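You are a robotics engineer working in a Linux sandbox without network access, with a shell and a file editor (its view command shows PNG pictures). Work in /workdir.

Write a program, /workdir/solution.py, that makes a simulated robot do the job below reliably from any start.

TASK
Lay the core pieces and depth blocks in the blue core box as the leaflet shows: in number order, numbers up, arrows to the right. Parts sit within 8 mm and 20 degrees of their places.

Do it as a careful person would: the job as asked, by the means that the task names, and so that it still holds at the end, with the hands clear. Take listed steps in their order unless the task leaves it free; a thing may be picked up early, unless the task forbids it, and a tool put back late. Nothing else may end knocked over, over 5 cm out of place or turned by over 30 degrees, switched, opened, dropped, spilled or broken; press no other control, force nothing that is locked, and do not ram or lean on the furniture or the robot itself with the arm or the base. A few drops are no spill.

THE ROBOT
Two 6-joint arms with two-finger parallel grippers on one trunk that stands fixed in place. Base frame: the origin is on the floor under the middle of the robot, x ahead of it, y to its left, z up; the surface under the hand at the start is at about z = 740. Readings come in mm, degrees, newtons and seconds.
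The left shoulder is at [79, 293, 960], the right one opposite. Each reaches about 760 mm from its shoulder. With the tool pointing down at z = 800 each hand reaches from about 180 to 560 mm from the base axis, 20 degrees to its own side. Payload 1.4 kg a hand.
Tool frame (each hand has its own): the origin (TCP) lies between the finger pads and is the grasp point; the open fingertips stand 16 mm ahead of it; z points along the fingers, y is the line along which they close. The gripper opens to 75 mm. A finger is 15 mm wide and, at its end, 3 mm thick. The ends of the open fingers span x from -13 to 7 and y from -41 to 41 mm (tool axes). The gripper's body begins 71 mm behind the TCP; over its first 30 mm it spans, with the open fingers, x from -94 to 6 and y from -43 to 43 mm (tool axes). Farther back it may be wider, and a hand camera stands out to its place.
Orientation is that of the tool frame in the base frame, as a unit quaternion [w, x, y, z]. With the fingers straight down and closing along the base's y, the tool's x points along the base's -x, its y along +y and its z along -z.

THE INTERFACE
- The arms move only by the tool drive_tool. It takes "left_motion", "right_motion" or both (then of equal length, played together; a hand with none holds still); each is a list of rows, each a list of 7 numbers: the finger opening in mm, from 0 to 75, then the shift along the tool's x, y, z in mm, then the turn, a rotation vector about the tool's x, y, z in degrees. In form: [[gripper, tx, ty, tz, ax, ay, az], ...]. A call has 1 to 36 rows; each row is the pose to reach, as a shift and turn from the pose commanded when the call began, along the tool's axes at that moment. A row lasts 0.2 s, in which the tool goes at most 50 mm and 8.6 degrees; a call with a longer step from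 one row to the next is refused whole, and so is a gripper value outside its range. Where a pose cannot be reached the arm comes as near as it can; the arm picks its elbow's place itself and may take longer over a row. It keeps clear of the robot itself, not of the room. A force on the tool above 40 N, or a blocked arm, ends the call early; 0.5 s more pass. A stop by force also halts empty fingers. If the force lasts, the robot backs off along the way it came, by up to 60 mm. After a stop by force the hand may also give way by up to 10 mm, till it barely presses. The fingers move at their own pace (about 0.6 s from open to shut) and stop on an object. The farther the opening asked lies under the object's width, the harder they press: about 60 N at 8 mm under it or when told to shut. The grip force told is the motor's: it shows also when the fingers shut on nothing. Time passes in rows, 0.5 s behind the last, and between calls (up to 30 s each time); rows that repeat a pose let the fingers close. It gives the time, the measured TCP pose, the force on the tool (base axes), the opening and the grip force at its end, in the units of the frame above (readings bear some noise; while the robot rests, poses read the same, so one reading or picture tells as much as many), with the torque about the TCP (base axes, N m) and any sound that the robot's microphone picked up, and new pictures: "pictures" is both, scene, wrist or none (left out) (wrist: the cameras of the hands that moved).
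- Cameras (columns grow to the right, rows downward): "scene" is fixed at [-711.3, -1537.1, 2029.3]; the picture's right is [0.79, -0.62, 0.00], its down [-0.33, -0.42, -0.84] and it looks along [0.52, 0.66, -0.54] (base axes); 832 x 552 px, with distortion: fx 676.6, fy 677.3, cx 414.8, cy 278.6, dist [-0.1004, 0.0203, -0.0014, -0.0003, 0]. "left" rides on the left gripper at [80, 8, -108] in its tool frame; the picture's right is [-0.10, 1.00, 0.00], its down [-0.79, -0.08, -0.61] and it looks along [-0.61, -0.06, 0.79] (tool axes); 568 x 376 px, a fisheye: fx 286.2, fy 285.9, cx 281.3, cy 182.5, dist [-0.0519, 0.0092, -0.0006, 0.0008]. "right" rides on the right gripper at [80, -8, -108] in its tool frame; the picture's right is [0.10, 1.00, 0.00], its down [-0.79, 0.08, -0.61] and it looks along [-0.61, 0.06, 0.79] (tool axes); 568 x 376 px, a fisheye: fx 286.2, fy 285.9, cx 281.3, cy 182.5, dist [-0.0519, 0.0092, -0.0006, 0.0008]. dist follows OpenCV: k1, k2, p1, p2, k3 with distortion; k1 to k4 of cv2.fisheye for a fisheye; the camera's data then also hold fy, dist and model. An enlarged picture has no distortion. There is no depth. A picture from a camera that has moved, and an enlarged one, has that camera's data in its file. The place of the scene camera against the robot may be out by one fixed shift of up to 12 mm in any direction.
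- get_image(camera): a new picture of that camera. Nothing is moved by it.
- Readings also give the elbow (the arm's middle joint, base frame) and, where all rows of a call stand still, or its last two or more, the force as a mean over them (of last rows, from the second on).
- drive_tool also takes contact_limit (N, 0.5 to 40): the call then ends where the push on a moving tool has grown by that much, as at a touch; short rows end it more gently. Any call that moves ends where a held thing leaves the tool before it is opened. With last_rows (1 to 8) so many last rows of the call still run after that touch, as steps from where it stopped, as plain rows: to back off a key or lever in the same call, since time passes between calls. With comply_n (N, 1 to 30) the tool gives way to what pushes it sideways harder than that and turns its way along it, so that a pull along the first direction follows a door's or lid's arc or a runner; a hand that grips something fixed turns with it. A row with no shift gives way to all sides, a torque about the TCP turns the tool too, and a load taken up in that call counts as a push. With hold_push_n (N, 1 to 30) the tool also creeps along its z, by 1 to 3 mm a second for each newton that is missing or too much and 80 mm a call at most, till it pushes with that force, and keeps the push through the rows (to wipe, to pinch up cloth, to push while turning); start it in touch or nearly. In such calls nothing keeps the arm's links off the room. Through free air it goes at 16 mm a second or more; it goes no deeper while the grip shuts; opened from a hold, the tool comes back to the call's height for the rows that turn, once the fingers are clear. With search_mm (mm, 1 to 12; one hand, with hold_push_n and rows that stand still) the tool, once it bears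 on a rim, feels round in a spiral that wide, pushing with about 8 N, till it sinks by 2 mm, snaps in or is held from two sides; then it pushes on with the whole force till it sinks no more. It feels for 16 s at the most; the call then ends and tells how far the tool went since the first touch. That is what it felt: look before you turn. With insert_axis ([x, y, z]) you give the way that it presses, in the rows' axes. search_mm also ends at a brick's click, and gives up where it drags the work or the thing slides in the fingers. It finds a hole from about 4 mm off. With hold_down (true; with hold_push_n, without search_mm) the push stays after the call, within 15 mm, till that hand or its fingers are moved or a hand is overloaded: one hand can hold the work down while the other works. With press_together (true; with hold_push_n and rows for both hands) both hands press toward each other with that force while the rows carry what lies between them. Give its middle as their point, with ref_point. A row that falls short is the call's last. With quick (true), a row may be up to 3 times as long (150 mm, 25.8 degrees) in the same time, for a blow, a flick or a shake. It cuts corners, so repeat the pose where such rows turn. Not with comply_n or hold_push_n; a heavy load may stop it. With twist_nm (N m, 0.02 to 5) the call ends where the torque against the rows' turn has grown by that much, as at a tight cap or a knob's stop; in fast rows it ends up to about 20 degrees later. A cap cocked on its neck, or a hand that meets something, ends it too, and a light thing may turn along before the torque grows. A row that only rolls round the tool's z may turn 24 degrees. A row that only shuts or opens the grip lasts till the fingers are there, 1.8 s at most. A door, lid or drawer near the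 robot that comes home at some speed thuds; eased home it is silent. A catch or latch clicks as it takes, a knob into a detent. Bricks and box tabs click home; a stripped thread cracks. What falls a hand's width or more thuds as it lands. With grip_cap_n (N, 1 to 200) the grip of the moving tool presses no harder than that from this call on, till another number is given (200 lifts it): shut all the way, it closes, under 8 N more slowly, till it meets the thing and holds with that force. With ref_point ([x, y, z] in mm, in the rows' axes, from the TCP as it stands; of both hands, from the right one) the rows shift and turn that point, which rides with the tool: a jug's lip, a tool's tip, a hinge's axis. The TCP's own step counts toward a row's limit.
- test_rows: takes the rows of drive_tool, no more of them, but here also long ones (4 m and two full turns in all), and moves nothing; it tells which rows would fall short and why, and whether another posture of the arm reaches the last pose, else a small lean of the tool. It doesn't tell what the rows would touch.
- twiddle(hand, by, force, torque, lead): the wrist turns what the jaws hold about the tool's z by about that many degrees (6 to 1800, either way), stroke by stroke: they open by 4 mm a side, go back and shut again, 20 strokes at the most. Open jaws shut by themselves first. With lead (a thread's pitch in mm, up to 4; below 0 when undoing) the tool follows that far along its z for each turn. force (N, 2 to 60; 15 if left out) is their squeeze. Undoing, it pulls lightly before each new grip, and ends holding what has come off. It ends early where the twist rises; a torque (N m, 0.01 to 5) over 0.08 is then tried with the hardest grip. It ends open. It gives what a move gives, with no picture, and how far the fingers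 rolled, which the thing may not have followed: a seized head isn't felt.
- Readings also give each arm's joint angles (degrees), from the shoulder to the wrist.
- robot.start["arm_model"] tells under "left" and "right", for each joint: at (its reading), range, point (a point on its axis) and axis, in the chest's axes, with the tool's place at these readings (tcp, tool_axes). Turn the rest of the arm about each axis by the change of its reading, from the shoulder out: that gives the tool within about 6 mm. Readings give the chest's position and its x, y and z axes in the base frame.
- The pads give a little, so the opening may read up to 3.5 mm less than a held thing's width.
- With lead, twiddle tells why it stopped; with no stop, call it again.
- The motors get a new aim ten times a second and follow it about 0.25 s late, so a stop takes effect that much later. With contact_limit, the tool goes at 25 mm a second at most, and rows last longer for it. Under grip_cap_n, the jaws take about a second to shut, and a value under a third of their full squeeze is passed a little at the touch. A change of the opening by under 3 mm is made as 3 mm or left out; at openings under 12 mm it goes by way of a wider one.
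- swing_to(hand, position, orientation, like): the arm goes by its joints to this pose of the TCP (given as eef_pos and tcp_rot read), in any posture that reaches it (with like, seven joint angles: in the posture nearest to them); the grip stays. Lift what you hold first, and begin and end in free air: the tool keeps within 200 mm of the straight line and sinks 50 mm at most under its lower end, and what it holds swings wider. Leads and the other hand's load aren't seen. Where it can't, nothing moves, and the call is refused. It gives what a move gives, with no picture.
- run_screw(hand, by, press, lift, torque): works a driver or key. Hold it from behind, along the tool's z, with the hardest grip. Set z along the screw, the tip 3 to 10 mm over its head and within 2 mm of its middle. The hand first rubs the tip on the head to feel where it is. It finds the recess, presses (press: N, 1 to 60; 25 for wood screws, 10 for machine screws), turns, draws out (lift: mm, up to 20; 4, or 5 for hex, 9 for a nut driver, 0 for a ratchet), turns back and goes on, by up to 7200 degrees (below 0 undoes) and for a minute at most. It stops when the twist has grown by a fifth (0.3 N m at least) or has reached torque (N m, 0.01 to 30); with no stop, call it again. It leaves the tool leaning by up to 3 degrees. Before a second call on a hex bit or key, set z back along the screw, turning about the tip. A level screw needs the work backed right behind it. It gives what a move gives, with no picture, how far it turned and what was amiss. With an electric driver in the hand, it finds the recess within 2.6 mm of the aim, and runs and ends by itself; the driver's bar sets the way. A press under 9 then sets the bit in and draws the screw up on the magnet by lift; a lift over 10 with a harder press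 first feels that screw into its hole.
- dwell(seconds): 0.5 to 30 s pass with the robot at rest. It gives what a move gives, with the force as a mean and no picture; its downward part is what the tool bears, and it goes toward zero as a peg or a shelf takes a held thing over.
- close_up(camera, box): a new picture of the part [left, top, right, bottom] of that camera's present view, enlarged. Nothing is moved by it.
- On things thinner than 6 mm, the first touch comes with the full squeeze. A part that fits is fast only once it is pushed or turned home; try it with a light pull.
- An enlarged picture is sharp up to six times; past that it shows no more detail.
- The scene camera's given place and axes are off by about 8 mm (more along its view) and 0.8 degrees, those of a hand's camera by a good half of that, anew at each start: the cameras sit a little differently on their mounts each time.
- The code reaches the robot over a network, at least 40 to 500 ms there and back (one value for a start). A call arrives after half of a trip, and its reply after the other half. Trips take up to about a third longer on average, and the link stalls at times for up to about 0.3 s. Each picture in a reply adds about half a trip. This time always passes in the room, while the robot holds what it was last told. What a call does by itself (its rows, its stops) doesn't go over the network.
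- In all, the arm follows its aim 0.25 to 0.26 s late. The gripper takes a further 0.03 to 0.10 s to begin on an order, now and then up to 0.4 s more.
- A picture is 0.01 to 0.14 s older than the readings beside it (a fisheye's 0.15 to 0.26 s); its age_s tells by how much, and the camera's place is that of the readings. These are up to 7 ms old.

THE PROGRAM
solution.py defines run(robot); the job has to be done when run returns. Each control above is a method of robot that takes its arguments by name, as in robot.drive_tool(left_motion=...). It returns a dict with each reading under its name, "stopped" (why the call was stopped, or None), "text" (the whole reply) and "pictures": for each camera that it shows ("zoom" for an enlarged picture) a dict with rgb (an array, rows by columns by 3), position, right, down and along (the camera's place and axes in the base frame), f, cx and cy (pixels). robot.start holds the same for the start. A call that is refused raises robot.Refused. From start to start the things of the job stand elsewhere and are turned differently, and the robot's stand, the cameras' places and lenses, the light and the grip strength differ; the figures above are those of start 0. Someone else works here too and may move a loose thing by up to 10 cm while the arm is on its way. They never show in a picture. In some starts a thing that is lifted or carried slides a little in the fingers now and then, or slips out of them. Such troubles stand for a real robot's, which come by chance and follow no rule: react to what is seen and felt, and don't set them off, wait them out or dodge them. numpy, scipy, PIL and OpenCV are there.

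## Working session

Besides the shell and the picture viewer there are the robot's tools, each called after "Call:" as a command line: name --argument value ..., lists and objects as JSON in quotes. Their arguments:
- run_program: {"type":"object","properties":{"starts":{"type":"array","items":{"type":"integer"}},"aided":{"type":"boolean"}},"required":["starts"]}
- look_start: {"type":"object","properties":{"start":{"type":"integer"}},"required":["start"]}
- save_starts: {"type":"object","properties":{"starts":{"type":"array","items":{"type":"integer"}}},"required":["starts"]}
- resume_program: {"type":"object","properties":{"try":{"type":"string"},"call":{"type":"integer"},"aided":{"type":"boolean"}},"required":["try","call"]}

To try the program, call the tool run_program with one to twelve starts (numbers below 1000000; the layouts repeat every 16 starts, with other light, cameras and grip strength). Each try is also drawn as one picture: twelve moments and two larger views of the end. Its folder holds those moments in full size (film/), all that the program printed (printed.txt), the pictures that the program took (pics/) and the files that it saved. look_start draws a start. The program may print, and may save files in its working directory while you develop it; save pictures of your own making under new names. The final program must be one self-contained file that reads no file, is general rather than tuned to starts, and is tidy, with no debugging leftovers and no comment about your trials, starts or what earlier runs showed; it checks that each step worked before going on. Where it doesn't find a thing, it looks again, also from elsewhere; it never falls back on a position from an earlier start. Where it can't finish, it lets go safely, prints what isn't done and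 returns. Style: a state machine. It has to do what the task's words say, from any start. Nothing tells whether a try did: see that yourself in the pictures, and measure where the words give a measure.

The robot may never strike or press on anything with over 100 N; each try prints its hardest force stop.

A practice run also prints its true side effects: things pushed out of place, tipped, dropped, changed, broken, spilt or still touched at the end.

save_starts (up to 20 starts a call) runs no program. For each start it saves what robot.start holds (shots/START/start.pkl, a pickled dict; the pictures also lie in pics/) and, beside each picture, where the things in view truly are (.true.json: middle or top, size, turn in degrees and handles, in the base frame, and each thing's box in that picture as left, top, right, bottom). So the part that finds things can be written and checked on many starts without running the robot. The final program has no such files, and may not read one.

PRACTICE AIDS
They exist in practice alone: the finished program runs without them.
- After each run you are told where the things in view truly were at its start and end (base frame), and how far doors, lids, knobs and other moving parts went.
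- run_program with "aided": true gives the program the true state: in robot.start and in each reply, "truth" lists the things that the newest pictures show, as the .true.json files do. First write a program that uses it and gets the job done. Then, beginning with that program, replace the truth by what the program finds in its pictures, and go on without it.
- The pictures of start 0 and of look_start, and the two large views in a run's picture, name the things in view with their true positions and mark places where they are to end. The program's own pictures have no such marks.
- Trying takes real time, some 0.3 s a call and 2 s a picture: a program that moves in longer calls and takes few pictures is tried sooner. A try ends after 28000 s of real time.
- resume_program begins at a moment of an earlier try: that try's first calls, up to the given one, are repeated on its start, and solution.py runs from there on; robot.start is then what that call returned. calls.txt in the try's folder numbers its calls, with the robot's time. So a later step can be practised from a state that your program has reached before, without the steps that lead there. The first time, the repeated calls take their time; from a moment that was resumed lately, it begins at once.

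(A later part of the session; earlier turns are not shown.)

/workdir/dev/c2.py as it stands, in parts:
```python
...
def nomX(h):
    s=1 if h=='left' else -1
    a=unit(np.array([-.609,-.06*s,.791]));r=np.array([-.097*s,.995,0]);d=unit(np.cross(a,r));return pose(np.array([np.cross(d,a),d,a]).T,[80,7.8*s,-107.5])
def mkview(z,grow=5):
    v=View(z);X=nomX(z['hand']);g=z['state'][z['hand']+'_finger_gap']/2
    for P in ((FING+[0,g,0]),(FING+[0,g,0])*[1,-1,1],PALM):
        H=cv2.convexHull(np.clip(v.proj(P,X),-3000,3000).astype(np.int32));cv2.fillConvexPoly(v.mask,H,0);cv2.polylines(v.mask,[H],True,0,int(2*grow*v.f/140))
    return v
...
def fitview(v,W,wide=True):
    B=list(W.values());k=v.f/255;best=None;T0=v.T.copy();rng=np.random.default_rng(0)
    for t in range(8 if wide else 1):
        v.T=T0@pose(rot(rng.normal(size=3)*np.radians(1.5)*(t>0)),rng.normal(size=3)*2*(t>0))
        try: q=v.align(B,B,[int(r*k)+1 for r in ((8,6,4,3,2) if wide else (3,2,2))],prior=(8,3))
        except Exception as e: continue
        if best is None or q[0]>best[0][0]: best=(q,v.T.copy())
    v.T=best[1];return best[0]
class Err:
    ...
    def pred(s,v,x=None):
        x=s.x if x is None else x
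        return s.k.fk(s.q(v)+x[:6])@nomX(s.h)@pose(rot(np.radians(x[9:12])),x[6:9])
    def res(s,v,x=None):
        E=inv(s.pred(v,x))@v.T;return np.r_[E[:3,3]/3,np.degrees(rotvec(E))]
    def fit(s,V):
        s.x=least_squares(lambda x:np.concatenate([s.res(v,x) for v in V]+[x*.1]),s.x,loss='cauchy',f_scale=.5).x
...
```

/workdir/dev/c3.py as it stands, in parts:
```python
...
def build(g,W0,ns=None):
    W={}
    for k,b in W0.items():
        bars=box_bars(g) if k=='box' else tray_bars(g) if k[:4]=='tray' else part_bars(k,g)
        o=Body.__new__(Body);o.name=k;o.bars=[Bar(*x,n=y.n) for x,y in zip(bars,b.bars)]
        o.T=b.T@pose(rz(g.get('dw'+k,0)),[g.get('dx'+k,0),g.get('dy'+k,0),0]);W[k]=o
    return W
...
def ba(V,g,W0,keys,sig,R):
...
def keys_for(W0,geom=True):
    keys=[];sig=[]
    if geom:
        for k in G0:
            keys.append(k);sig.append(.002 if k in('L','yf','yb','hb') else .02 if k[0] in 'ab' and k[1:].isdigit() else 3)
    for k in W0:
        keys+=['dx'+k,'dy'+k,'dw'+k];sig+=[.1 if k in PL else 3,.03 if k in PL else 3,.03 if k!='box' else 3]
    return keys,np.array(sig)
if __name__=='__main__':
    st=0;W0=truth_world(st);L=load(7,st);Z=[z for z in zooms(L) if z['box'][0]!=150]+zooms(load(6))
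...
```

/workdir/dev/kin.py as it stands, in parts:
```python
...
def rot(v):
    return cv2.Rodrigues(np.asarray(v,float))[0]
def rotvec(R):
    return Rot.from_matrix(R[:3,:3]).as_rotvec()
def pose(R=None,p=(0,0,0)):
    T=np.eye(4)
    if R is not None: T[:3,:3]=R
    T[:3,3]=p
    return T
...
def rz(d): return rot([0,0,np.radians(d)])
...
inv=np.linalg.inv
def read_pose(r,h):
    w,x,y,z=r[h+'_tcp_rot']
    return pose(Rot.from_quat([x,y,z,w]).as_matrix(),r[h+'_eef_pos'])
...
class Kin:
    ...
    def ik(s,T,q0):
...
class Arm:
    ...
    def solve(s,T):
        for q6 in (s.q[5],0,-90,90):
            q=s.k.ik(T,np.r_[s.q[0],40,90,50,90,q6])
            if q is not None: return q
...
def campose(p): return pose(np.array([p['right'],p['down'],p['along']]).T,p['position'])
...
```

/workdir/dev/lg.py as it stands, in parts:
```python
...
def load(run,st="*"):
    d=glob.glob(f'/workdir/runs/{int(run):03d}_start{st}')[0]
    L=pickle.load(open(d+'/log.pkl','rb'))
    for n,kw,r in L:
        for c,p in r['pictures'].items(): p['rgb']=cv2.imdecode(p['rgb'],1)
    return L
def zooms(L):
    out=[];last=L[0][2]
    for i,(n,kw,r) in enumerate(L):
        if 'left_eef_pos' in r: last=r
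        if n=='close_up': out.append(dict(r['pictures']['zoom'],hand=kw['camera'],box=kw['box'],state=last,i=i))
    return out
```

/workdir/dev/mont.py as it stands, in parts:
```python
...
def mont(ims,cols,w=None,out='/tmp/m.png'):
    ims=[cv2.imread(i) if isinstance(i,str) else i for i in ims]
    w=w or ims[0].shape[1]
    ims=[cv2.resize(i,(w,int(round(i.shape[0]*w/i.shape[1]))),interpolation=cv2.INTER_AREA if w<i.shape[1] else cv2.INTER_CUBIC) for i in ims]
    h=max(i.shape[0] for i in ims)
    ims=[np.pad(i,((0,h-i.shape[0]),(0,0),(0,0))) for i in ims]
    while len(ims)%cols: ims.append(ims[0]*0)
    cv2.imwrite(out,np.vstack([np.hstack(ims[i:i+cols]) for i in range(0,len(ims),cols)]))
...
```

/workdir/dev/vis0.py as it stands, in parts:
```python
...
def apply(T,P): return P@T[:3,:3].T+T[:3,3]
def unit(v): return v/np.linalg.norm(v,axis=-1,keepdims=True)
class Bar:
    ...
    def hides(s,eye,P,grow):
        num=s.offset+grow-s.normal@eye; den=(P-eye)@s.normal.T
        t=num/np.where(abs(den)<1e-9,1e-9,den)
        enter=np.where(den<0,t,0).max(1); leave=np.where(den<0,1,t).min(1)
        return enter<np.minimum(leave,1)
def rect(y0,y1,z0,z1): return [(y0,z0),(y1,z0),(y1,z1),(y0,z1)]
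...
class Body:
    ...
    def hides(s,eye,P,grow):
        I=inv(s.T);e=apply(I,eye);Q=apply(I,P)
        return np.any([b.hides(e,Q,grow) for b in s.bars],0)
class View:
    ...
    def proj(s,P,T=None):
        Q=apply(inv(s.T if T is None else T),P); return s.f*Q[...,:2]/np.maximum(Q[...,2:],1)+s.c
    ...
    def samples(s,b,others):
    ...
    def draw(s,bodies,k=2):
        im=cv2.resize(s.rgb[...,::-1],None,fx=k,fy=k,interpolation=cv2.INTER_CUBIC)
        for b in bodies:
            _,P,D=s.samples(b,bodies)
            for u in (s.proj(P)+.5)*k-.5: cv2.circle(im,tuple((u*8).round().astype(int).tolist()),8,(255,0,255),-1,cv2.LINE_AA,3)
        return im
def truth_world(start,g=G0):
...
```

View /tmp/m.png

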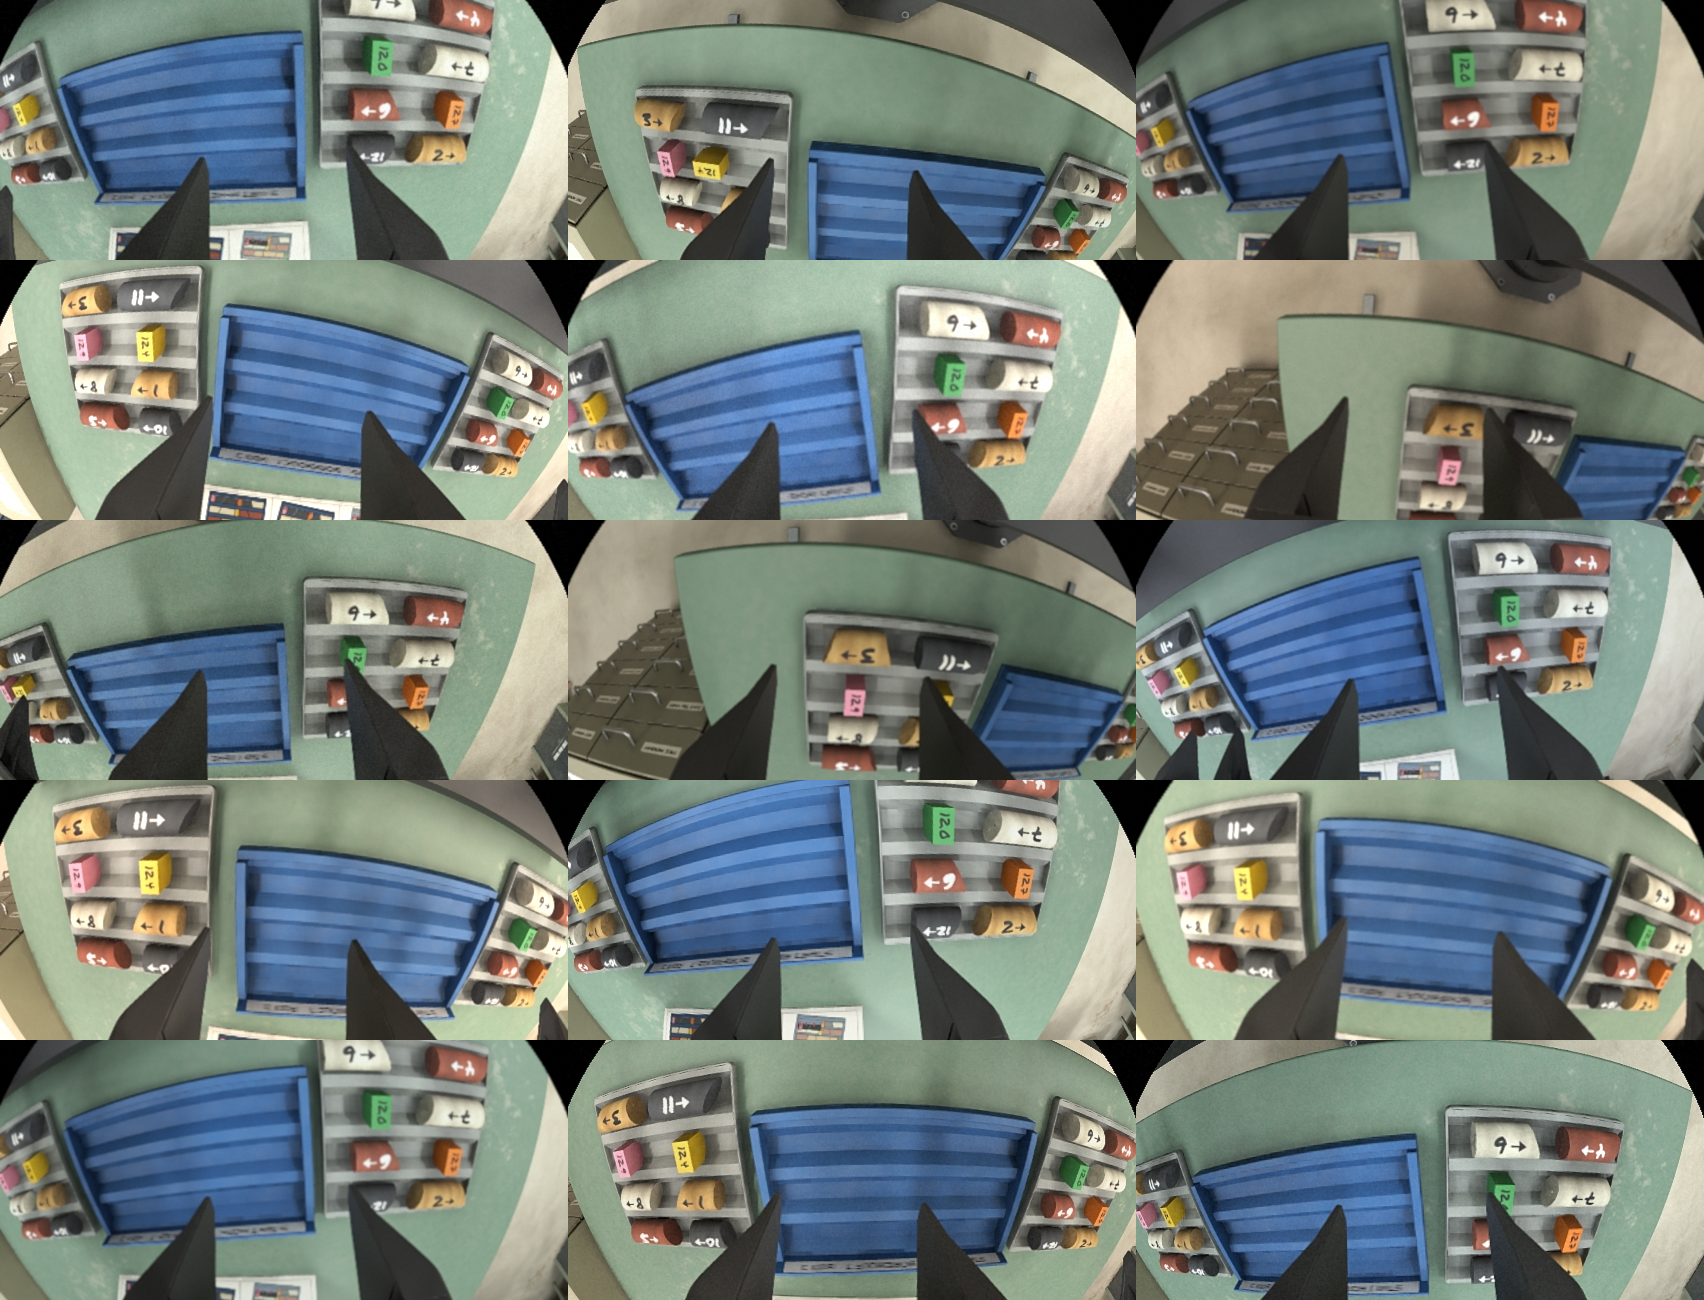

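```bash
cd /workdir/dev; cat > c4.py <<'EOF'
from c3 import *
def feat(rgb):
    l=np.log(cv2.GaussianBlur(rgb.astype(np.float32),(0,0),1.2)+8);return np.stack([l[...,0]-l[...,1],l[...,2]-l[...,1],l.mean(-1)],-1)
def table(F):
    F=F[::4,::4].reshape(-1,3);F=F[F[:,2]>4.2];c=np.array([-.16,-.15,5])
    for r in (.1,.08,.05,.05,.04):
        k=np.linalg.norm(F[:,:2]-c[:2],axis=1)<r
        if k.sum()>50: c=np.median(F[k],0)
    return c
def prep(v):
    F=feat(v.rgb);v.F=F-table(F)
    d=lambda c,s:np.exp(-.5*((v.F[...,:2]-c)**2).sum(-1)/s**2).astype(np.float32)
    v.blue=np.clip((v.F[...,1]-v.F[...,0]-.3)/.2,0,1).astype(np.float32)
    v.green=np.clip(1.5*d([0,0],.07),0,1);v.tray=np.clip(1-v.blue-v.green,0,1)
def coarse(v,W,Rs=(50,40,25,15,8)):
    T0=v.T.copy();B=list(W.values())
    for R in Rs:
        R=int(R*v.f/255);Ps=[];Ms=[];Ns=[]
        for name,mp in (('box',v.blue),('trayL',v.tray),('trayR',v.tray)):
            b=W[name];_,P,D=v.samples(b,B);eye=v.T[:3,3]
            if len(P)<5: continue
            side=unit(np.cross(D,P-eye))
            fl=Body('f',[(rect(-100,100,0,3),-170,170) if name=='box' else (rect(-136,136,0,3),-117,117)],b.T)
            h=[b.hides(eye,eye+(P+s*side-eye)*3,0)|fl.hides(eye,eye+(P+s*side-eye)*3,0) for s in (-.5,.5)]
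            k=h[0]!=h[1];P,D,side=P[k],D[k],(side*np.where(h[0],1,-1)[:,None])[k]
            if len(P)<5: continue
            uv=v.proj(P);t=unit(v.proj(P+D*.5)-uv);n=np.c_[t[:,1],-t[:,0]];n*=np.sign(((v.proj(P+side)-uv)*n).sum(1))[:,None]
            w=8;o=np.arange(-R-w,R+w+1.);q=uv[:,None]+o[:,None]*n[:,None]
            pr=v.at(q,mp);ok=v.at(q,v.mask)>0
            c=np.cumsum(pr,1);r=(2*c[:,w:-w]-c[:,:-2*w]-c[:,2*w:])/w
            cm=np.cumsum(~ok,1);r[(cm[:,2*w:]-cm[:,:-2*w])>0]=0
            kk=(r*np.exp(-.5*(o[w:-w]/R)**2)).argmax(1);g=r[np.arange(len(P)),kk]>.5
            Ps.append(P[g]);Ms.append((uv+(o[w:-w][kk]+.5)[:,None]*n)[g]);Ns.append(n[g])
        P,m,n=np.vstack(Ps),np.vstack(Ms),np.vstack(Ns)
        for it in range(5):
            Q=apply(inv(v.T),P);r=((m-v.proj(P))*n).sum(1)
            a=np.c_[n*v.f/Q[:,2:],-(n*Q[:,:2]).sum(1)*v.f/Q[:,2]**2];Jm=-np.c_[a,np.cross(Q,a)]
            w=1/(1+(r/(R/2))**2)**2
            E=inv(T0)@v.T;e=np.r_[E[:3,3],rotvec(E)];Wm=np.diag(np.repeat([1/6,1/np.radians(2)],3)**2)*R**2*.3
            d=np.linalg.solve(Jm.T@(Jm*w[:,None])+Wm,Jm.T@(w*r)-Wm@e)
            v.T=v.T@pose(rot(d[3:]),d[:3])
if __name__=='__main__':
  g,_=pickle.load(open('g1.pkl','rb'))
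  g.update(he=34,hf=22,hr=22,zf=8,yr=3,ybi=105,yfi=-99,Li=167.5,trim=2,foot=22,top=8,tfoot=22,ttop=8,thr=18,tzf=4,dybox=0,tW=138,tL=119)
  g={k:x for k,x in g.items() if k[0]!='d'};G0.update(g);pickle.dump(g,open('g1b.pkl','wb'))
  for st in (0,3,14):
    W0=truth_world(st,g);L=load(7,st);Z=[z for z in zooms(L) if z['box'][0]!=150]
    if st==0: Z+=zooms(load(6))
    V=[mkview(z) for z in Z]
    for h in ('left','right'):
        e=Err(Kin(L[0][2],h),h);Vh=[v for v in V if v.z['hand']==h]
        for v in Vh: prep(v);coarse(v,W0);v.qual=fitview(v,W0,False)
        print(np.round([v.qual[0] for v in Vh],1))
        e.fit([v for v in Vh if v.qual[0]>.5])
        for v in Vh:
            if v.qual[0]<.65:
                T,q=v.T,v.qual;v.T=e.pred(v);coarse(v,W0,(12,8));v.qual=fitview(v,W0,False)
                if v.qual[0]<q[0]: v.T,v.qual=T,q
        print(st,h,e.x.round(1),np.round([v.qual[0] for v in Vh],1),np.median([abs(e.res(v)) for v in Vh],0).round(2),flush=True)
    gg=dict(g);keys,sig=keys_for(W0)
    for R in (3,2,2,2): q=ba([v for v in V if v.qual[0]>.5],gg,W0,keys,sig,R)
    print(q,{k:round(float(x),2) for k,x in gg.items() if k[0]!='d' or 'box' in k or 'tray' in k},flush=True)
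    W=build(gg,W0)
    for v in V: v.qual=fitview(v,W,False)
    pickle.dump((gg,[v.T for v in V],[v.qual for v in V]),open(f'g2_{st}.pkl','wb'))
EOF
time python3 c4.py
```

```text
Traceback (most recent call last):
  File "/workdir/dev/c4.py", line 52, in <module>
    for v in Vh: prep(v);coarse(v,W0);v.qual=fitview(v,W0,False)
                         ~~~~~~^^^^^^
  File "/workdir/dev/c4.py", line 34, in coarse
    P,m,n=np.vstack(Ps),np.vstack(Ms),np.vstack(Ns)
          ~~~~~~~~~^^^^
ValueError: need at least one array to concatenate

real	0m13.349s
user	0m12.445s
sys	0m0.974s
```

```bash
cd /workdir/dev; sed -i 's/^        P,m,n=np.vstack(Ps)/        if not Ps: return\n        P,m,n=np.vstack(Ps)/' c4.py; sed -i 's/    v.T=best\[1\];return best\[0\]/    if best is None: v.T=T0;return (0,0,0)\n    v.T=best[1];return best[0]/' c2.py; time python3 c4.py
```

```text
[0.8 0.6 0.3 0.6 0.7 0.7 0.8 0.7 0.4 0.7 0.5 0.6 0.7 0.7 0.7 0.6 0.7 0.8
 0.6 0.4 0.6 0.6 0.6 0.6 0.7 0.7 0.7 0.6 0.7 0.8 0.7 0.6 0.5 0.5 0.6 0.8
 0.7 0.7 0.6 0.7 0.6 0.2 0.2 0.2 0.6]
0 left [ -0.8   1.9  -1.5   1.6   0.7   1.   -0.6  -1.3 -13.    0.4  -0.7  -0.2] [0.8 0.6 0.6 0.6 0.7 0.7 0.8 0.7 0.7 0.7 0.7 0.6 0.7 0.7 0.7 0.6 0.7 0.8
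 0.7 0.6 0.6 0.7 0.6 0.6 0.7 0.7 0.7 0.6 0.7 0.8 0.7 0.7 0.5 0.5 0.6 0.8
 0.7 0.7 0.6 0.7 0.6 0.2 0.2 0.2 0.6] [0.32 0.41 0.68 0.48 0.16 0.16]
[0.9 0.8 0.8 0.6 0.8 0.8 0.6 0.7 0.4 0.8 0.7 0.8 0.5 0.8 0.7 0.9 0.8 0.8
 0.8 0.7 0.6 0.7 0.6 0.6 0.7 0.6 0.6 0.7 0.7 0.6 0.8 0.8 0.4 0.3 0.8 0.8
 0.6 0.7 0.8 0.6 0.3 0.8 0.8 0.4 0.7 0.8]
0 right [-0.2  0.6 -0.1  0.2 -0.3  0.5  0.   1.4  0.7  0.2 -0.4  0.1] [0.9 0.8 0.8 0.8 0.8 0.8 0.6 0.7 0.7 0.8 0.7 0.8 0.8 0.8 0.7 0.9 0.8 0.8
 0.8 0.7 0.6 0.7 0.6 0.6 0.7 0.6 0.6 0.7 0.7 0.6 0.8 0.8 0.4 0.3 0.8 0.8
 0.7 0.7 0.8 0.6 0.6 0.8 0.8 0.6 0.7 0.8] [0.13 0.39 0.27 0.3  0.1  0.08]
0.8696953467291834 {'L': 179.5, 'Li': 168.12, 'yf': -111.0, 'yfi': -97.72, 'yb': 111.0, 'ybi': 106.02, 'he': 35.11, 'hf': 23.45, 'hb': 60.0, 'hr': 22.48, 'zf': 8.3, 'top': 8.16, 'foot': 21.91, 'yr': 3.68, 'tL': 120.34, 'tW': 138.78, 'trim': 2.75, 'th': 17.58, 'thr': 18.08, 'ttop': 8.13, 'tfoot': 22.0, 'tzf': 4.07, 'r': 21.01, 'bw': 21.14, 'bh': 23.07, 'bl': 12.1, 'l1': 61.2, 'a1': -0.0, 'b1': 0.44, 'l2': 85.04, 'a2': 0.44, 'b2': -0.27, 'l3': 69.32, 'a3': -0.29, 'b3': 0.36, 'l4': 78.09, 'a4': 0.35, 'b4': -0.0, 'l5': 82.12, 'a5': -0.05, 'b5': -0.44, 'l6': 57.13, 'a6': -0.45, 'b6': 0.01, 'l7': 91.45, 'a7': -0.0, 'b7': 0.33, 'l8': 64.32, 'a8': 0.32, 'b8': 0.0, 'l9': 72.46, 'a9': -0.01, 'b9': -0.36, 'l10': 59.07, 'a10': -0.37, 'b10': -0.0, 'l11': 85.03, 'a11': 0.0, 'b11': 0.49, 'l12': 53.31, 'a12': 0.47, 'b12': 0.01, 'dxbox': -0.01, 'dybox': -1.01, 'dwbox': 0.13, 'dxtrayL': -0.55, 'dytrayL': -0.06, 'dwtrayL': 0.01, 'dxtrayR': -0.44, 'dytrayR': -0.02, 'dwtrayR': -0.01}
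[0.6 0.6 0.9 0.5 0.4 0.7 0.5 0.7 0.3 0.5 0.7 0.4 0.7 0.8 0.7 0.4 0.4 0.8
 0.7 0.7 0.5 0.5 0.5 0.5 0.5 0.5 0.5 0.5]
3 left [-0.5 -0.   0.6  0.1  0.  -1.4  0.7 -0.2 -5.8 -0.3  0.2 -0.3] [0.6 0.6 0.9 0.6 0.5 0.7 0.5 0.7 0.8 0.6 0.7 0.4 0.7 0.8 0.7 0.6 0.7 0.8
 0.7 0.7 0.5 0.5 0.5 0.5 0.6 0.5 0.5 0.5] [0.65 0.73 0.55 0.29 0.28 0.16]
[0.8 0.8 0.7 0.8 0.7 0.8 0.7 0.7 0.8 0.7 0.8 0.6 0.8 0.6 0.7 0.8 0.8 0.4
 0.7 0.5 0.7 0.7 0.7 0.7 0.7 0.7 0.7 0.7]
3 right [ 0.3 -0.6  1.7 -2.2  0.3  1.2  0.8  0.7 -6.5  0.3  0.4 -0.3] [0.8 0.8 0.7 0.8 0.7 0.8 0.7 0.7 0.8 0.7 0.8 0.6 0.8 0.7 0.7 0.8 0.8 0.6
 0.7 0.8 0.7 0.7 0.7 0.7 0.7 0.7 0.7 0.7] [0.2  0.39 0.33 0.43 0.18 0.08]
0.8993969392933879 {'L': 179.5, 'Li': 168.18, 'yf': -111.0, 'yfi': -97.6, 'yb': 111.0, 'ybi': 106.12, 'he': 34.97, 'hf': 23.92, 'hb': 60.0, 'hr': 22.71, 'zf': 8.47, 'top': 8.2, 'foot': 21.9, 'yr': 3.53, 'tL': 120.38, 'tW': 138.92, 'trim': 2.79, 'th': 17.55, 'thr': 18.25, 'ttop': 8.19, 'tfoot': 22.02, 'tzf': 4.18, 'r': 21.02, 'bw': 21.13, 'bh': 23.22, 'bl': 12.09, 'l1': 61.3, 'a1': -0.0, 'b1': 0.43, 'l2': 85.69, 'a2': 0.43, 'b2': -0.27, 'l3': 69.22, 'a3': -0.3, 'b3': 0.36, 'l4': 78.04, 'a4': 0.33, 'b4': 0.01, 'l5': 81.92, 'a5': -0.0, 'b5': -0.44, 'l6': 57.03, 'a6': -0.45, 'b6': 0.01, 'l7': 91.17, 'a7': -0.0, 'b7': 0.32, 'l8': 64.35, 'a8': 0.32, 'b8': 0.01, 'l9': 72.52, 'a9': -0.0, 'b9': -0.33, 'l10': 59.11, 'a10': -0.37, 'b10': -0.0, 'l11': 84.26, 'a11': 0.03, 'b11': 0.49, 'l12': 53.56, 'a12': 0.46, 'b12': 0.03, 'dxbox': -0.33, 'dybox': -0.15, 'dwbox': -0.4, 'dxtrayL': -1.08, 'dytrayL': -0.12, 'dwtrayL': 0.01, 'dxtrayR': -0.31, 'dytrayR': 0.01, 'dwtrayR': 0.0}
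[0.6 0.7 0.6 0.7 0.5 0.4 0.4 0.6 0.5 0.9 0.8 0.4 0.5 0.4 0.4 0.7 0.5 0.7
 0.7 0.7 0.6 0.6 0.5 0.3 0.6 0.6 0.6 0.6]
14 left [-2.1  3.3 -4.2  5.1 -1.6  0.1 -0.7 -3.5 -6.8  0.6 -0.8  0.9] [0.7 0.7 0.6 0.7 0.5 0.6 0.7 0.6 0.5 0.9 0.8 0.6 0.7 0.7 0.5 0.7 0.5 0.7
 0.7 0.7 0.6 0.6 0.6 0.6 0.6 0.6 0.6 0.6] [0.88 0.86 0.73 0.52 0.56 0.23]
[0.8 0.8 0.6 0.7 0.8 0.8 0.7 0.8 0.5 0.8 0.7 0.8 0.6 0.6 0.7 0.9 0.4 0.6
 0.9 0.4 0.7 0.7 0.7 0.7 0.7 0.7 0.7 0.7]
14 right [-0.8  0.7  0.3 -0.3 -0.9  1.7  0.3 -0.2 -8.4  0.6 -0.   1.3] [0.8 0.8 0.8 0.7 0.8 0.8 0.7 0.8 0.7 0.8 0.7 0.8 0.7 0.8 0.7 0.9 0.7 0.8
 0.9 0.8 0.7 0.7 0.7 0.7 0.7 0.7 0.7 0.7] [0.32 0.33 0.15 0.26 0.17 0.11]
0.8908429129290115 {'L': 179.5, 'Li': 168.27, 'yf': -111.0, 'yfi': -97.76, 'yb': 111.0, 'ybi': 105.82, 'he': 34.99, 'hf': 23.37, 'hb': 60.0, 'hr': 22.41, 'zf': 8.29, 'top': 8.11, 'foot': 21.94, 'yr': 3.71, 'tL': 120.51, 'tW': 138.72, 'trim': 2.66, 'th': 17.55, 'thr': 18.04, 'ttop': 8.11, 'tfoot': 22.02, 'tzf': 4.05, 'r': 20.99, 'bw': 21.12, 'bh': 23.06, 'bl': 12.23, 'l1': 61.16, 'a1': 0.01, 'b1': 0.44, 'l2': 85.93, 'a2': 0.45, 'b2': -0.26, 'l3': 69.12, 'a3': -0.29, 'b3': 0.37, 'l4': 78.34, 'a4': 0.35, 'b4': 0.01, 'l5': 82.94, 'a5': -0.0, 'b5': -0.44, 'l6': 56.97, 'a6': -0.44, 'b6': 0.01, 'l7': 91.45, 'a7': -0.0, 'b7': 0.31, 'l8': 64.12, 'a8': 0.32, 'b8': -0.0, 'l9': 72.61, 'a9': 0.01, 'b9': -0.34, 'l10': 60.03, 'a10': -0.39, 'b10': -0.0, 'l11': 84.96, 'a11': 0.0, 'b11': 0.49, 'l12': 52.66, 'a12': 0.49, 'b12': 0.01, 'dxbox': -0.44, 'dybox': -0.7, 'dwbox': 0.38, 'dxtrayL': -1.02, 'dytrayL': -0.06, 'dwtrayL': 0.01, 'dxtrayR': -0.19, 'dytrayR': -0.0, 'dwtrayR': -0.0}
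real	3m19.232s
user	3m23.867s
sys	0m1.533s
```

```bash
cd /workdir/dev; cat > c5.py <<'EOF'
from c2 import *
np.set_printoptions(suppress=True,linewidth=170)
TIP={(0,'left'):(.75,.68,18.75,.48),(0,'right'):(8.98,2.15,12.14,.53),(3,'left'):(5.75,-1.91,19.1,-.13),(3,'right'):(3.54,-1.2,16.77,-.15),(14,'left'):(5.34,2.38,16.57,0),(14,'right'):(.88,.94,16.11,-.59)}
D={}
for st in (0,3,14):
    L=load(7,st);ZA=zooms(L);Z=[z for z in ZA if z['box'][0]!=150]
    if st==0: Z+=zooms(load(6))
    g,Ts,Q=pickle.load(open(f'g2_{st}.pkl','rb'))
    for h in ('left','right'):
        k=Kin(L[0][2],h);z0=[z for z in ZA if z['hand']==h][0]
        X=inv(read_pose(z0['state'],h))@campose(z0);t=TIP[st,h]
        p=rz(t[3])@apply(inv(X),np.array(t[:3]));X=nomX(h)@pose(rz(-t[3]));X[:3,3]=np.array([4.2,0,16.5])-X[:3,:3]@p
        rows=[]
        for z,T,q in zip(Z,Ts,Q):
            if z['hand']!=h or q[0]<.7: continue
            Rd=campose(z);Rd[:3,:3]=Rot.from_matrix(Rd[:3,:3]).as_matrix();Rd=Rd@inv(nomX(h))
            qr=np.array(z['state'][h+'_joint angles'])[J];q0=k.ik(Rd,qr);q1=k.ik(T@inv(X),qr)
            if q0 is None or q1 is None: continue
            rows.append((q0,q1-q0,T@inv(X),Rd,q0-qr,z['i'],q[0]))
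        D[st,h]=(k,rows)
pickle.dump(D,open('D.pkl','wb'))
for key in ((0,'left'),(14,'left'),(3,'right')):
    print(key)
    for q0,d,T,Rd,e,i,qq in D[key][1][:28]: print(i,q0.round(0),d.round(1),(T[:3,3]-Rd[:3,3]).round(1),np.degrees(rotvec(T@inv(Rd))).round(1),round(qq,2))
    print(np.std([r[4] for r in D[key][1]],0).round(2),np.mean([r[4] for r in D[key][1]],0).round(2))
EOF
python3 c5.py
```

```text
(0, 'left')
15 [ 44.  44.  74.  45.  87. -44.] [-0.8  1.4 -2.   3.6  0.7  0.1] [ 0.8 11.6 -3.6] [2.5 1.7 1.1] 0.9
23 [ 11.  40.  85.  53.  75. 101.] [ 0.   1.4 -2.7  3.3  0.7  1.1] [ 0.2  1.9 -0.3] [1.1 2.1 1. ] 0.87
25 [ 23.  34.  71.  74.  90. -66.] [-1.7  1.3 -2.2  3.3  0.6 -0.5] [-0.1 15.2  1.6] [1.4 2.  1.3] 0.76
27 [ -2.  24. 111.  35. 100.  86.] [ 0.4  1.4 -2.   2.7  0.2  1.4] [-0.5 -2.2 -1.5] [-0.1  1.8  1. ] 0.87
29 [-3. 37. 71. 73. 75. 87.] [ 0.2  1.8 -3.1  3.2  0.4  1.3] [ 0.3 -0.5  0.2] [0.4 2.2 1. ] 0.86
31 [ -2.  22. 113.  45. 100.  88.] [ 0.2  1.4 -2.1  2.7  0.2  1.4] [ 0.2 -0.8  0.4] [0.2 1.7 1.2] 0.89
33 [ 27.  55.  34.  84.  77. -62.] [-1.5  1.1 -1.8  3.6  0.4 -0.6] [-2.3 17.3 -0.8] [1.6 2.2 1. ] 0.76
35 [ 44.  63.  40.  76. 104. -47.] [-1.3 -0.3  0.9  1.6  0.8 -0.3] [ 1.2 17.2  1.3] [2.1 1.1 1. ] 0.75
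39 [ 18.  35.  95.  41.  93. -71.] [-1.7  1.1 -1.9  3.2  0.3 -0.4] [-1.3 14.2 -0.2] [1.  2.2 1.3] 0.7
41 [ 24.  50.  72.  52.  77. 115.] [-1.   1.  -2.1  3.4  1.   0.2] [ 1.7 11.9 -2.1] [1.8 1.8 1.3] 0.91
45 [  4.  32.  86.  62.  90. -86.] [ 0.2  2.2 -3.4  3.6  0.7  1.2] [-0.9  0.3  0.8] [0.9 2.3 1. ] 0.74
47 [ 31.  63.  38.  79.  90. -60.] [-1.4  1.2 -2.3  3.4  0.6 -0.4] [-0.3 16.1  1.2] [1.7 1.7 1. ] 0.7
49 [ 27.  28.  81.  65.  77. -62.] [-1.4  1.2 -1.8  3.5  0.6 -0.5] [-1.3 13.7 -0.3] [1.8 2.3 1. ] 0.77
56 [ 40.  47.  69.  65.  90. -50.] [-1.8  0.3 -0.3  2.6  0.8 -0.6] [ 1.7 19.   1.3] [2.2 1.5 1.2] 0.75
59 [ 40.  46.  69.  64.  90. -50.] [-1.5  0.2 -0.3  2.5  0.8 -0.6] [ 1.  17.1  1.5] [2.1 1.4 1. ] 0.73
62 [ 40.  46.  69.  64.  90. -50.] [-1.7  0.3 -0.4  2.5  0.8 -0.7] [ 2.1 18.3  1.3] [2.1 1.4 1.1] 0.76
65 [ 40.  47.  69.  65.  90. -50.] [-1.6  0.3 -0.3  2.5  0.8 -0.6] [ 1.1 18.   1. ] [2.2 1.5 1. ] 0.73
68 [ 40.  46.  69.  65.  90. -50.] [-1.6  0.2 -0.2  2.5  0.8 -0.6] [ 0.9 17.5  1.5] [2.2 1.4 1. ] 0.75
71 [ 40.  47.  69.  64.  90. -50.] [-1.6  0.3 -0.2  2.4  0.8 -0.6] [ 1.4 17.9  0.7] [2.2 1.4 1. ] 0.74
74 [ 40.  46.  69.  64.  90. -50.] [-1.5  0.2 -0.3  2.5  0.8 -0.6] [ 1.1 17.1  1.5] [2.1 1.4 0.9] 0.74
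77 [ 39.  47.  69.  65.  90. -50.] [-1.8  0.3 -0.4  2.6  0.8 -0.6] [ 2.  18.9  1.1] [2.2 1.5 1.2] 0.74
2 [-10.  27.  83.  74.  66.  79.] [-0.4  1.9 -3.1  3.3  0.3  0.7] [1.4 3.3 1.8] [-0.   2.4  1. ] 0.74
3 [-10.  27.  83.  74.  66.  79.] [ 0.2  1.7 -2.8  2.9  0.3  1.4] [ 1.7 -0.5  1.5] [-0.   2.4  1. ] 0.85
8 [ 3. 35. 70. 75. 90.  3.] [-0.3  1.8 -3.   3.4  0.1  0.8] [-2.1  1.6  2.5] [0.3 2.1 1. ] 0.87
9 [ 3. 35. 70. 75. 90.  3.] [-0.2  1.7 -2.8  3.2  0.1  0.8] [-2.3  1.4  2.2] [0.2 2.1 1. ] 0.81
12 [-13.  21. 103.  57.  90.  76.] [ 0.6  1.6 -2.2  2.6  0.2  1.6] [ 0.8 -3.4  0.2] [-0.3  2.   1. ] 0.86
19 [-29.  19. 112.  59.  71.  60.] [-0.7  2.3 -3.3  3.   0.1  0.3] [3.3 5.8 2.4] [-0.9  2.   1. ] 0.71
[0.04 0.05 0.06 0.05 0.04 0.05] [ 0.01  0.01 -0.05 -0.01  0.02 -0.01]
(14, 'left')
17 [ 30.  42.  71.  58.  95. -60.] [-3.5  2.7 -4.2  6.2 -2.8 -2.4] [ 0.8 23.1 -4.2] [0.  5.4 0.8] 0.82
19 [ 21.  31.  89.  51.  94. 110.] [-1.5  3.4 -4.7  5.5 -2.2 -0.8] [-0.3  5.8 -4.5] [-0.5  4.6  0.5] 0.88
22 [ -12.    4.  124.   52.   90. -102.] [-0.6  4.5 -4.5  4.7 -2.6  0.2] [ 1.3 -4.3 -3.8] [-3.5  4.   0.9] 0.84
28 [ 13.   4. 129.  34.  78. 105.] [-1.8  3.5 -3.6  4.4 -2.2 -0.7] [ 1.9  3.8 -2.3] [-1.2  4.5  0.7] 0.92
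32 [  1.   9. 134.  37. 100. -89.] [-1.3  4.1 -4.7  5.1 -2.7 -0.4] [ 0.5 -1.9 -4. ] [-2.7  4.6  1. ] 0.71
34 [ 52.  57.  50.  73.  90. -38.] [ -2.2   7.6 -13.7  10.8  -2.2  -1.4] [ 7.6  9.5 -0.8] [2.2 4.6 0.9] 0.95
36 [ 18.  33.  72.  78. 100. 109.] [-1.5  3.8 -5.7  5.5 -2.2 -0.7] [ 0.2  4.2 -0.7] [-1.   4.3  1. ] 0.85
38 [ 22.  27. 102.  51.  90. -68.] [-3.7  2.9 -4.2  5.9 -2.3 -2.6] [-0.1 17.6 -1. ] [-0.7  5.2  1.2] 0.72
40 [ 36.  41.  71.  67.  90. -55.] [-3.5  2.5 -3.9  6.  -2.2 -2.6] [ 2.4 22.1 -0.4] [0.6 5.1 0.9] 0.74
46 [  9.  12. 114.  56. 100.  99.] [-1.1  3.4 -3.8  4.1 -2.5 -0.6] [-0.1 -1.3 -0.9] [-1.9  4.1  0.7] 0.86
50 [ 16.  37.  81.  65. 100. -74.] [-2.3  4.5 -7.2  7.1 -2.9 -1.2] [ 0.8  8.  -2.8] [-1.7  5.3  1.3] 0.82
52 [ -8.  28. 101.  52.  90.  82.] [-0.3  3.4 -4.9  5.5 -2.7  0.2] [ 1.  -5.4  1.3] [-3.2  3.6  0.7] 0.82
54 [ -5.  20.  92.  68.  90. -95.] [-1.   4.4 -5.6  5.8 -2.5  0. ] [-0.6 -0.6 -3.5] [-2.9  4.3  1.2] 0.83
57 [ 38.  34.  91.  56.  90. -52.] [-4.   2.2 -3.   5.5 -2.3 -3. ] [ 3.3 23.1 -0.7] [0.7 5.2 1.1] 0.7
60 [ 38.  34.  91.  55.  90. -52.] [-3.7  2.  -2.9  5.4 -2.3 -3. ] [ 2.7 21.5 -0.3] [0.7 5.1 0.9] 0.72
63 [ 38.  34.  91.  55.  90. -52.] [-4.1  2.  -2.8  5.4 -2.3 -3.1] [ 3.8 23.3 -0.2] [0.7 5.  1.1] 0.74
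66 [ 38.  34.  91.  56.  90. -52.] [-3.7  2.1 -2.9  5.5 -2.3 -3. ] [ 2.2 21.7 -0.4] [0.8 5.2 0.9] 0.72
69 [ 38.  34.  91.  56.  90. -52.] [-3.8  2.  -2.9  5.5 -2.3 -3. ] [ 2.8 22.  -0. ] [0.8 5.1 1. ] 0.73
72 [ 38.  34.  90.  56.  90. -52.] [-3.9  2.1 -2.8  5.3 -2.3 -3. ] [ 3.1 22.2 -1. ] [0.7 5.1 1. ] 0.74
75 [ 38.  34.  91.  55.  90. -52.] [-3.7  2.  -2.9  5.5 -2.2 -3. ] [ 2.8 21.6 -0.2] [0.8 5.  0.8] 0.71
78 [ 38.  34.  91.  56.  90. -52.] [-4.   2.1 -2.9  5.5 -2.2 -2.9] [ 3.4 23.3 -0.3] [0.8 5.1 1.2] 0.71
[0.05 0.03 0.05 0.06 0.03 0.04] [-0.02 -0.07  0.12 -0.04  0.01 -0.05]
(3, 'right')
91 [ 17.  26.  99.  50.  76. 108.] [ 0.6 -1.2  0.9 -0.8  0.9  1. ] [-0.4  1.7  3.2] [-0.5 -1.2 -0.4] 0.9
93 [ 33.  23.  89.  59.  95. -57.] [-0.2 -1.6  2.  -1.3  0.1  0.4] [-2.3 -2.9  1.7] [ 0.5 -0.9 -0.6] 0.95
95 [ 54.  39.  84.  65.  96. -36.] [ 0.3 -1.2  1.9 -1.9  0.4  0.8] [-1.4  0.1 -0.8] [ 0.7 -1.2 -0.5] 0.84
97 [ 39.  13. 100.  57.  79. -49.] [-0.  -1.3  1.5 -1.   0.3  0.3] [-1.5 -2.6  0.8] [ 0.3 -0.8 -0.4] 0.87
99 [ 34.  34.  91.  47.  95. -56.] [-0.1 -1.6  2.1 -1.5  0.1  0.3] [-2.  -2.3  2. ] [ 0.5 -0.9 -0.4] 0.93
101 [ 19.  17. 109.  45.  93. 109.] [ 0.7 -1.2  0.9 -0.7  0.7  1. ] [-1.1  2.4  3.5] [-0.2 -1.2 -0.3] 0.9
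103 [ 55.  28. 106.  41.  98. -35.] [-0.  -1.3  1.9 -1.6  0.5  0.5] [-0.9 -3.1  0.3] [ 0.6 -0.9 -0.6] 0.73
105 [-15.   1. 115.  64.  90.  75.] [ 0.2 -1.4  0.6 -0.6  0.   0.6] [0.7 0.8 3.2] [-0.4 -1.3 -0.4] 0.83
107 [ 42.  13. 125.  41.  90. -48.] [-0.3 -1.7  1.5 -1.   0.1  0.6] [-0.9 -2.6  2. ] [ 0.7 -1.  -0.9] 0.83
111 [ 44.  55.  54.  71.  90. -46.] [ 0.1 -2.   3.7 -2.7  0.5  0.6] [-1.7 -1.7 -0.1] [ 0.4 -1.  -0.5] 0.93
113 [ 38.  52.  64.  64.  90. -52.] [-0.3 -1.7  3.  -2.3  0.1  0.3] [-0.7 -3.4 -0. ] [ 0.5 -0.8 -0.6] 0.87
115 [ 40.   4. 111.  55.  79. -49.] [-0.2 -1.3  1.1 -0.7  0.3  0.3] [-0.3 -2.9  1.8] [ 0.4 -0.8 -0.6] 0.86
117 [  2.  16. 110.  44.  90.  92.] [ 0.4 -1.5  1.  -0.7  0.3  0.6] [-0.4  1.4  4.7] [-0.1 -1.3 -0.3] 0.89
119 [ 37.  24. 106.  50.  90. -53.] [-0.3 -1.6  1.8 -1.4  0.2  0.4] [-0.7 -3.   1.7] [ 0.6 -1.  -0.7] 0.91
121 [ 20.  32.  85.  58.  76. -69.] [-0.5 -1.5  1.9 -1.3  0.   0. ] [-0.6 -4.3  2.2] [ 0.3 -0.9 -0.6] 0.93
123 [  9.   2. 134.  45.  90.  98.] [ 0.5 -1.5  0.7 -0.5  0.3  0.9] [0.5 1.5 3.1] [-0.  -1.3 -0.4] 0.86
125 [ 48.  51.  66.  45.  88. -40.] [ 0.  -1.7  3.4 -2.4  0.5  0.3] [-1.9 -3.9 -1. ] [ 0.2 -0.7 -0.4] 0.94
127 [ 45.  59.  49.  79.  97. -44.] [ 0.3 -2.   3.8 -2.9  0.4  0.7] [-1.8  0.1 -1. ] [ 0.5 -1.2 -0.4] 0.87
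129 [ 26.  38.  68.  78.  99. -64.] [-0.1 -1.8  2.2 -1.8 -0.   0.5] [-1.4 -1.2  2.1] [ 0.6 -1.3 -0.6] 0.84
132 [ 45.  33.  91.  56.  90. -45.] [-0.  -1.5  2.1 -1.7  0.3  0.5] [-1.2 -2.4  0.6] [ 0.5 -0.9 -0.5] 0.89
135 [ 46.  33.  91.  55.  90. -44.] [ 0.1 -1.5  2.1 -1.7  0.3  0.5] [-1.7 -1.9  0.5] [ 0.6 -0.9 -0.4] 0.89
138 [ 45.  33.  91.  55.  90. -45.] [ 0.  -1.2  1.9 -1.7  0.3  0.5] [-1.  -1.7 -0.4] [ 0.5 -0.9 -0.5] 0.89
141 [ 46.  33.  91.  55.  90. -45.] [-0.1 -1.5  2.2 -1.7  0.3  0.5] [-1.  -2.8  0.7] [ 0.6 -1.  -0.6] 0.89
144 [ 45.  33.  91.  56.  90. -45.] [ 0.  -1.5  2.1 -1.7  0.3  0.5] [-1.4 -2.   0.7] [ 0.6 -0.9 -0.5] 0.9
147 [ 45.  34.  92.  55.  90. -45.] [-0.  -1.4  2.2 -1.8  0.3  0.5] [-1.3 -2.3  0.2] [ 0.6 -1.  -0.5] 0.89
150 [ 46.  33.  91.  55.  90. -44.] [-0.2 -1.3  2.1 -1.8  0.3  0.5] [-0.7 -2.9 -0.2] [ 0.5 -0.9 -0.7] 0.89
153 [ 46.  33.  91.  55.  90. -45.] [ 0.1 -1.5  2.2 -1.8  0.3  0.5] [-1.7 -1.7  0.4] [ 0.6 -1.  -0.4] 0.88
[0.05 0.1  0.14 0.07 0.03 0.05] [ 0.16  0.09 -0.16  0.06  0.1   0.1 ]
```

```bash
cd /workdir/dev; cat > c6.py <<'EOF'
from c3 import *
ims=[]
for st,ii in ((0,(15,25,56)),(14,(34,57,40))):
    g,Ts,Q=pickle.load(open(f'g2_{st}.pkl','rb'));W=build(g,truth_world(st,g));B=list(W.values())
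    Z=[z for z in zooms(load(7,st)) if z['box'][0]!=150]
    for z,T in zip(Z,Ts):
        if z['i'] in ii: v=mkview(z);v.T=T;ims.append(v.draw(B))
mont(ims,3,600)
EOF
python3 c6.py
```

```text
(no output)
```

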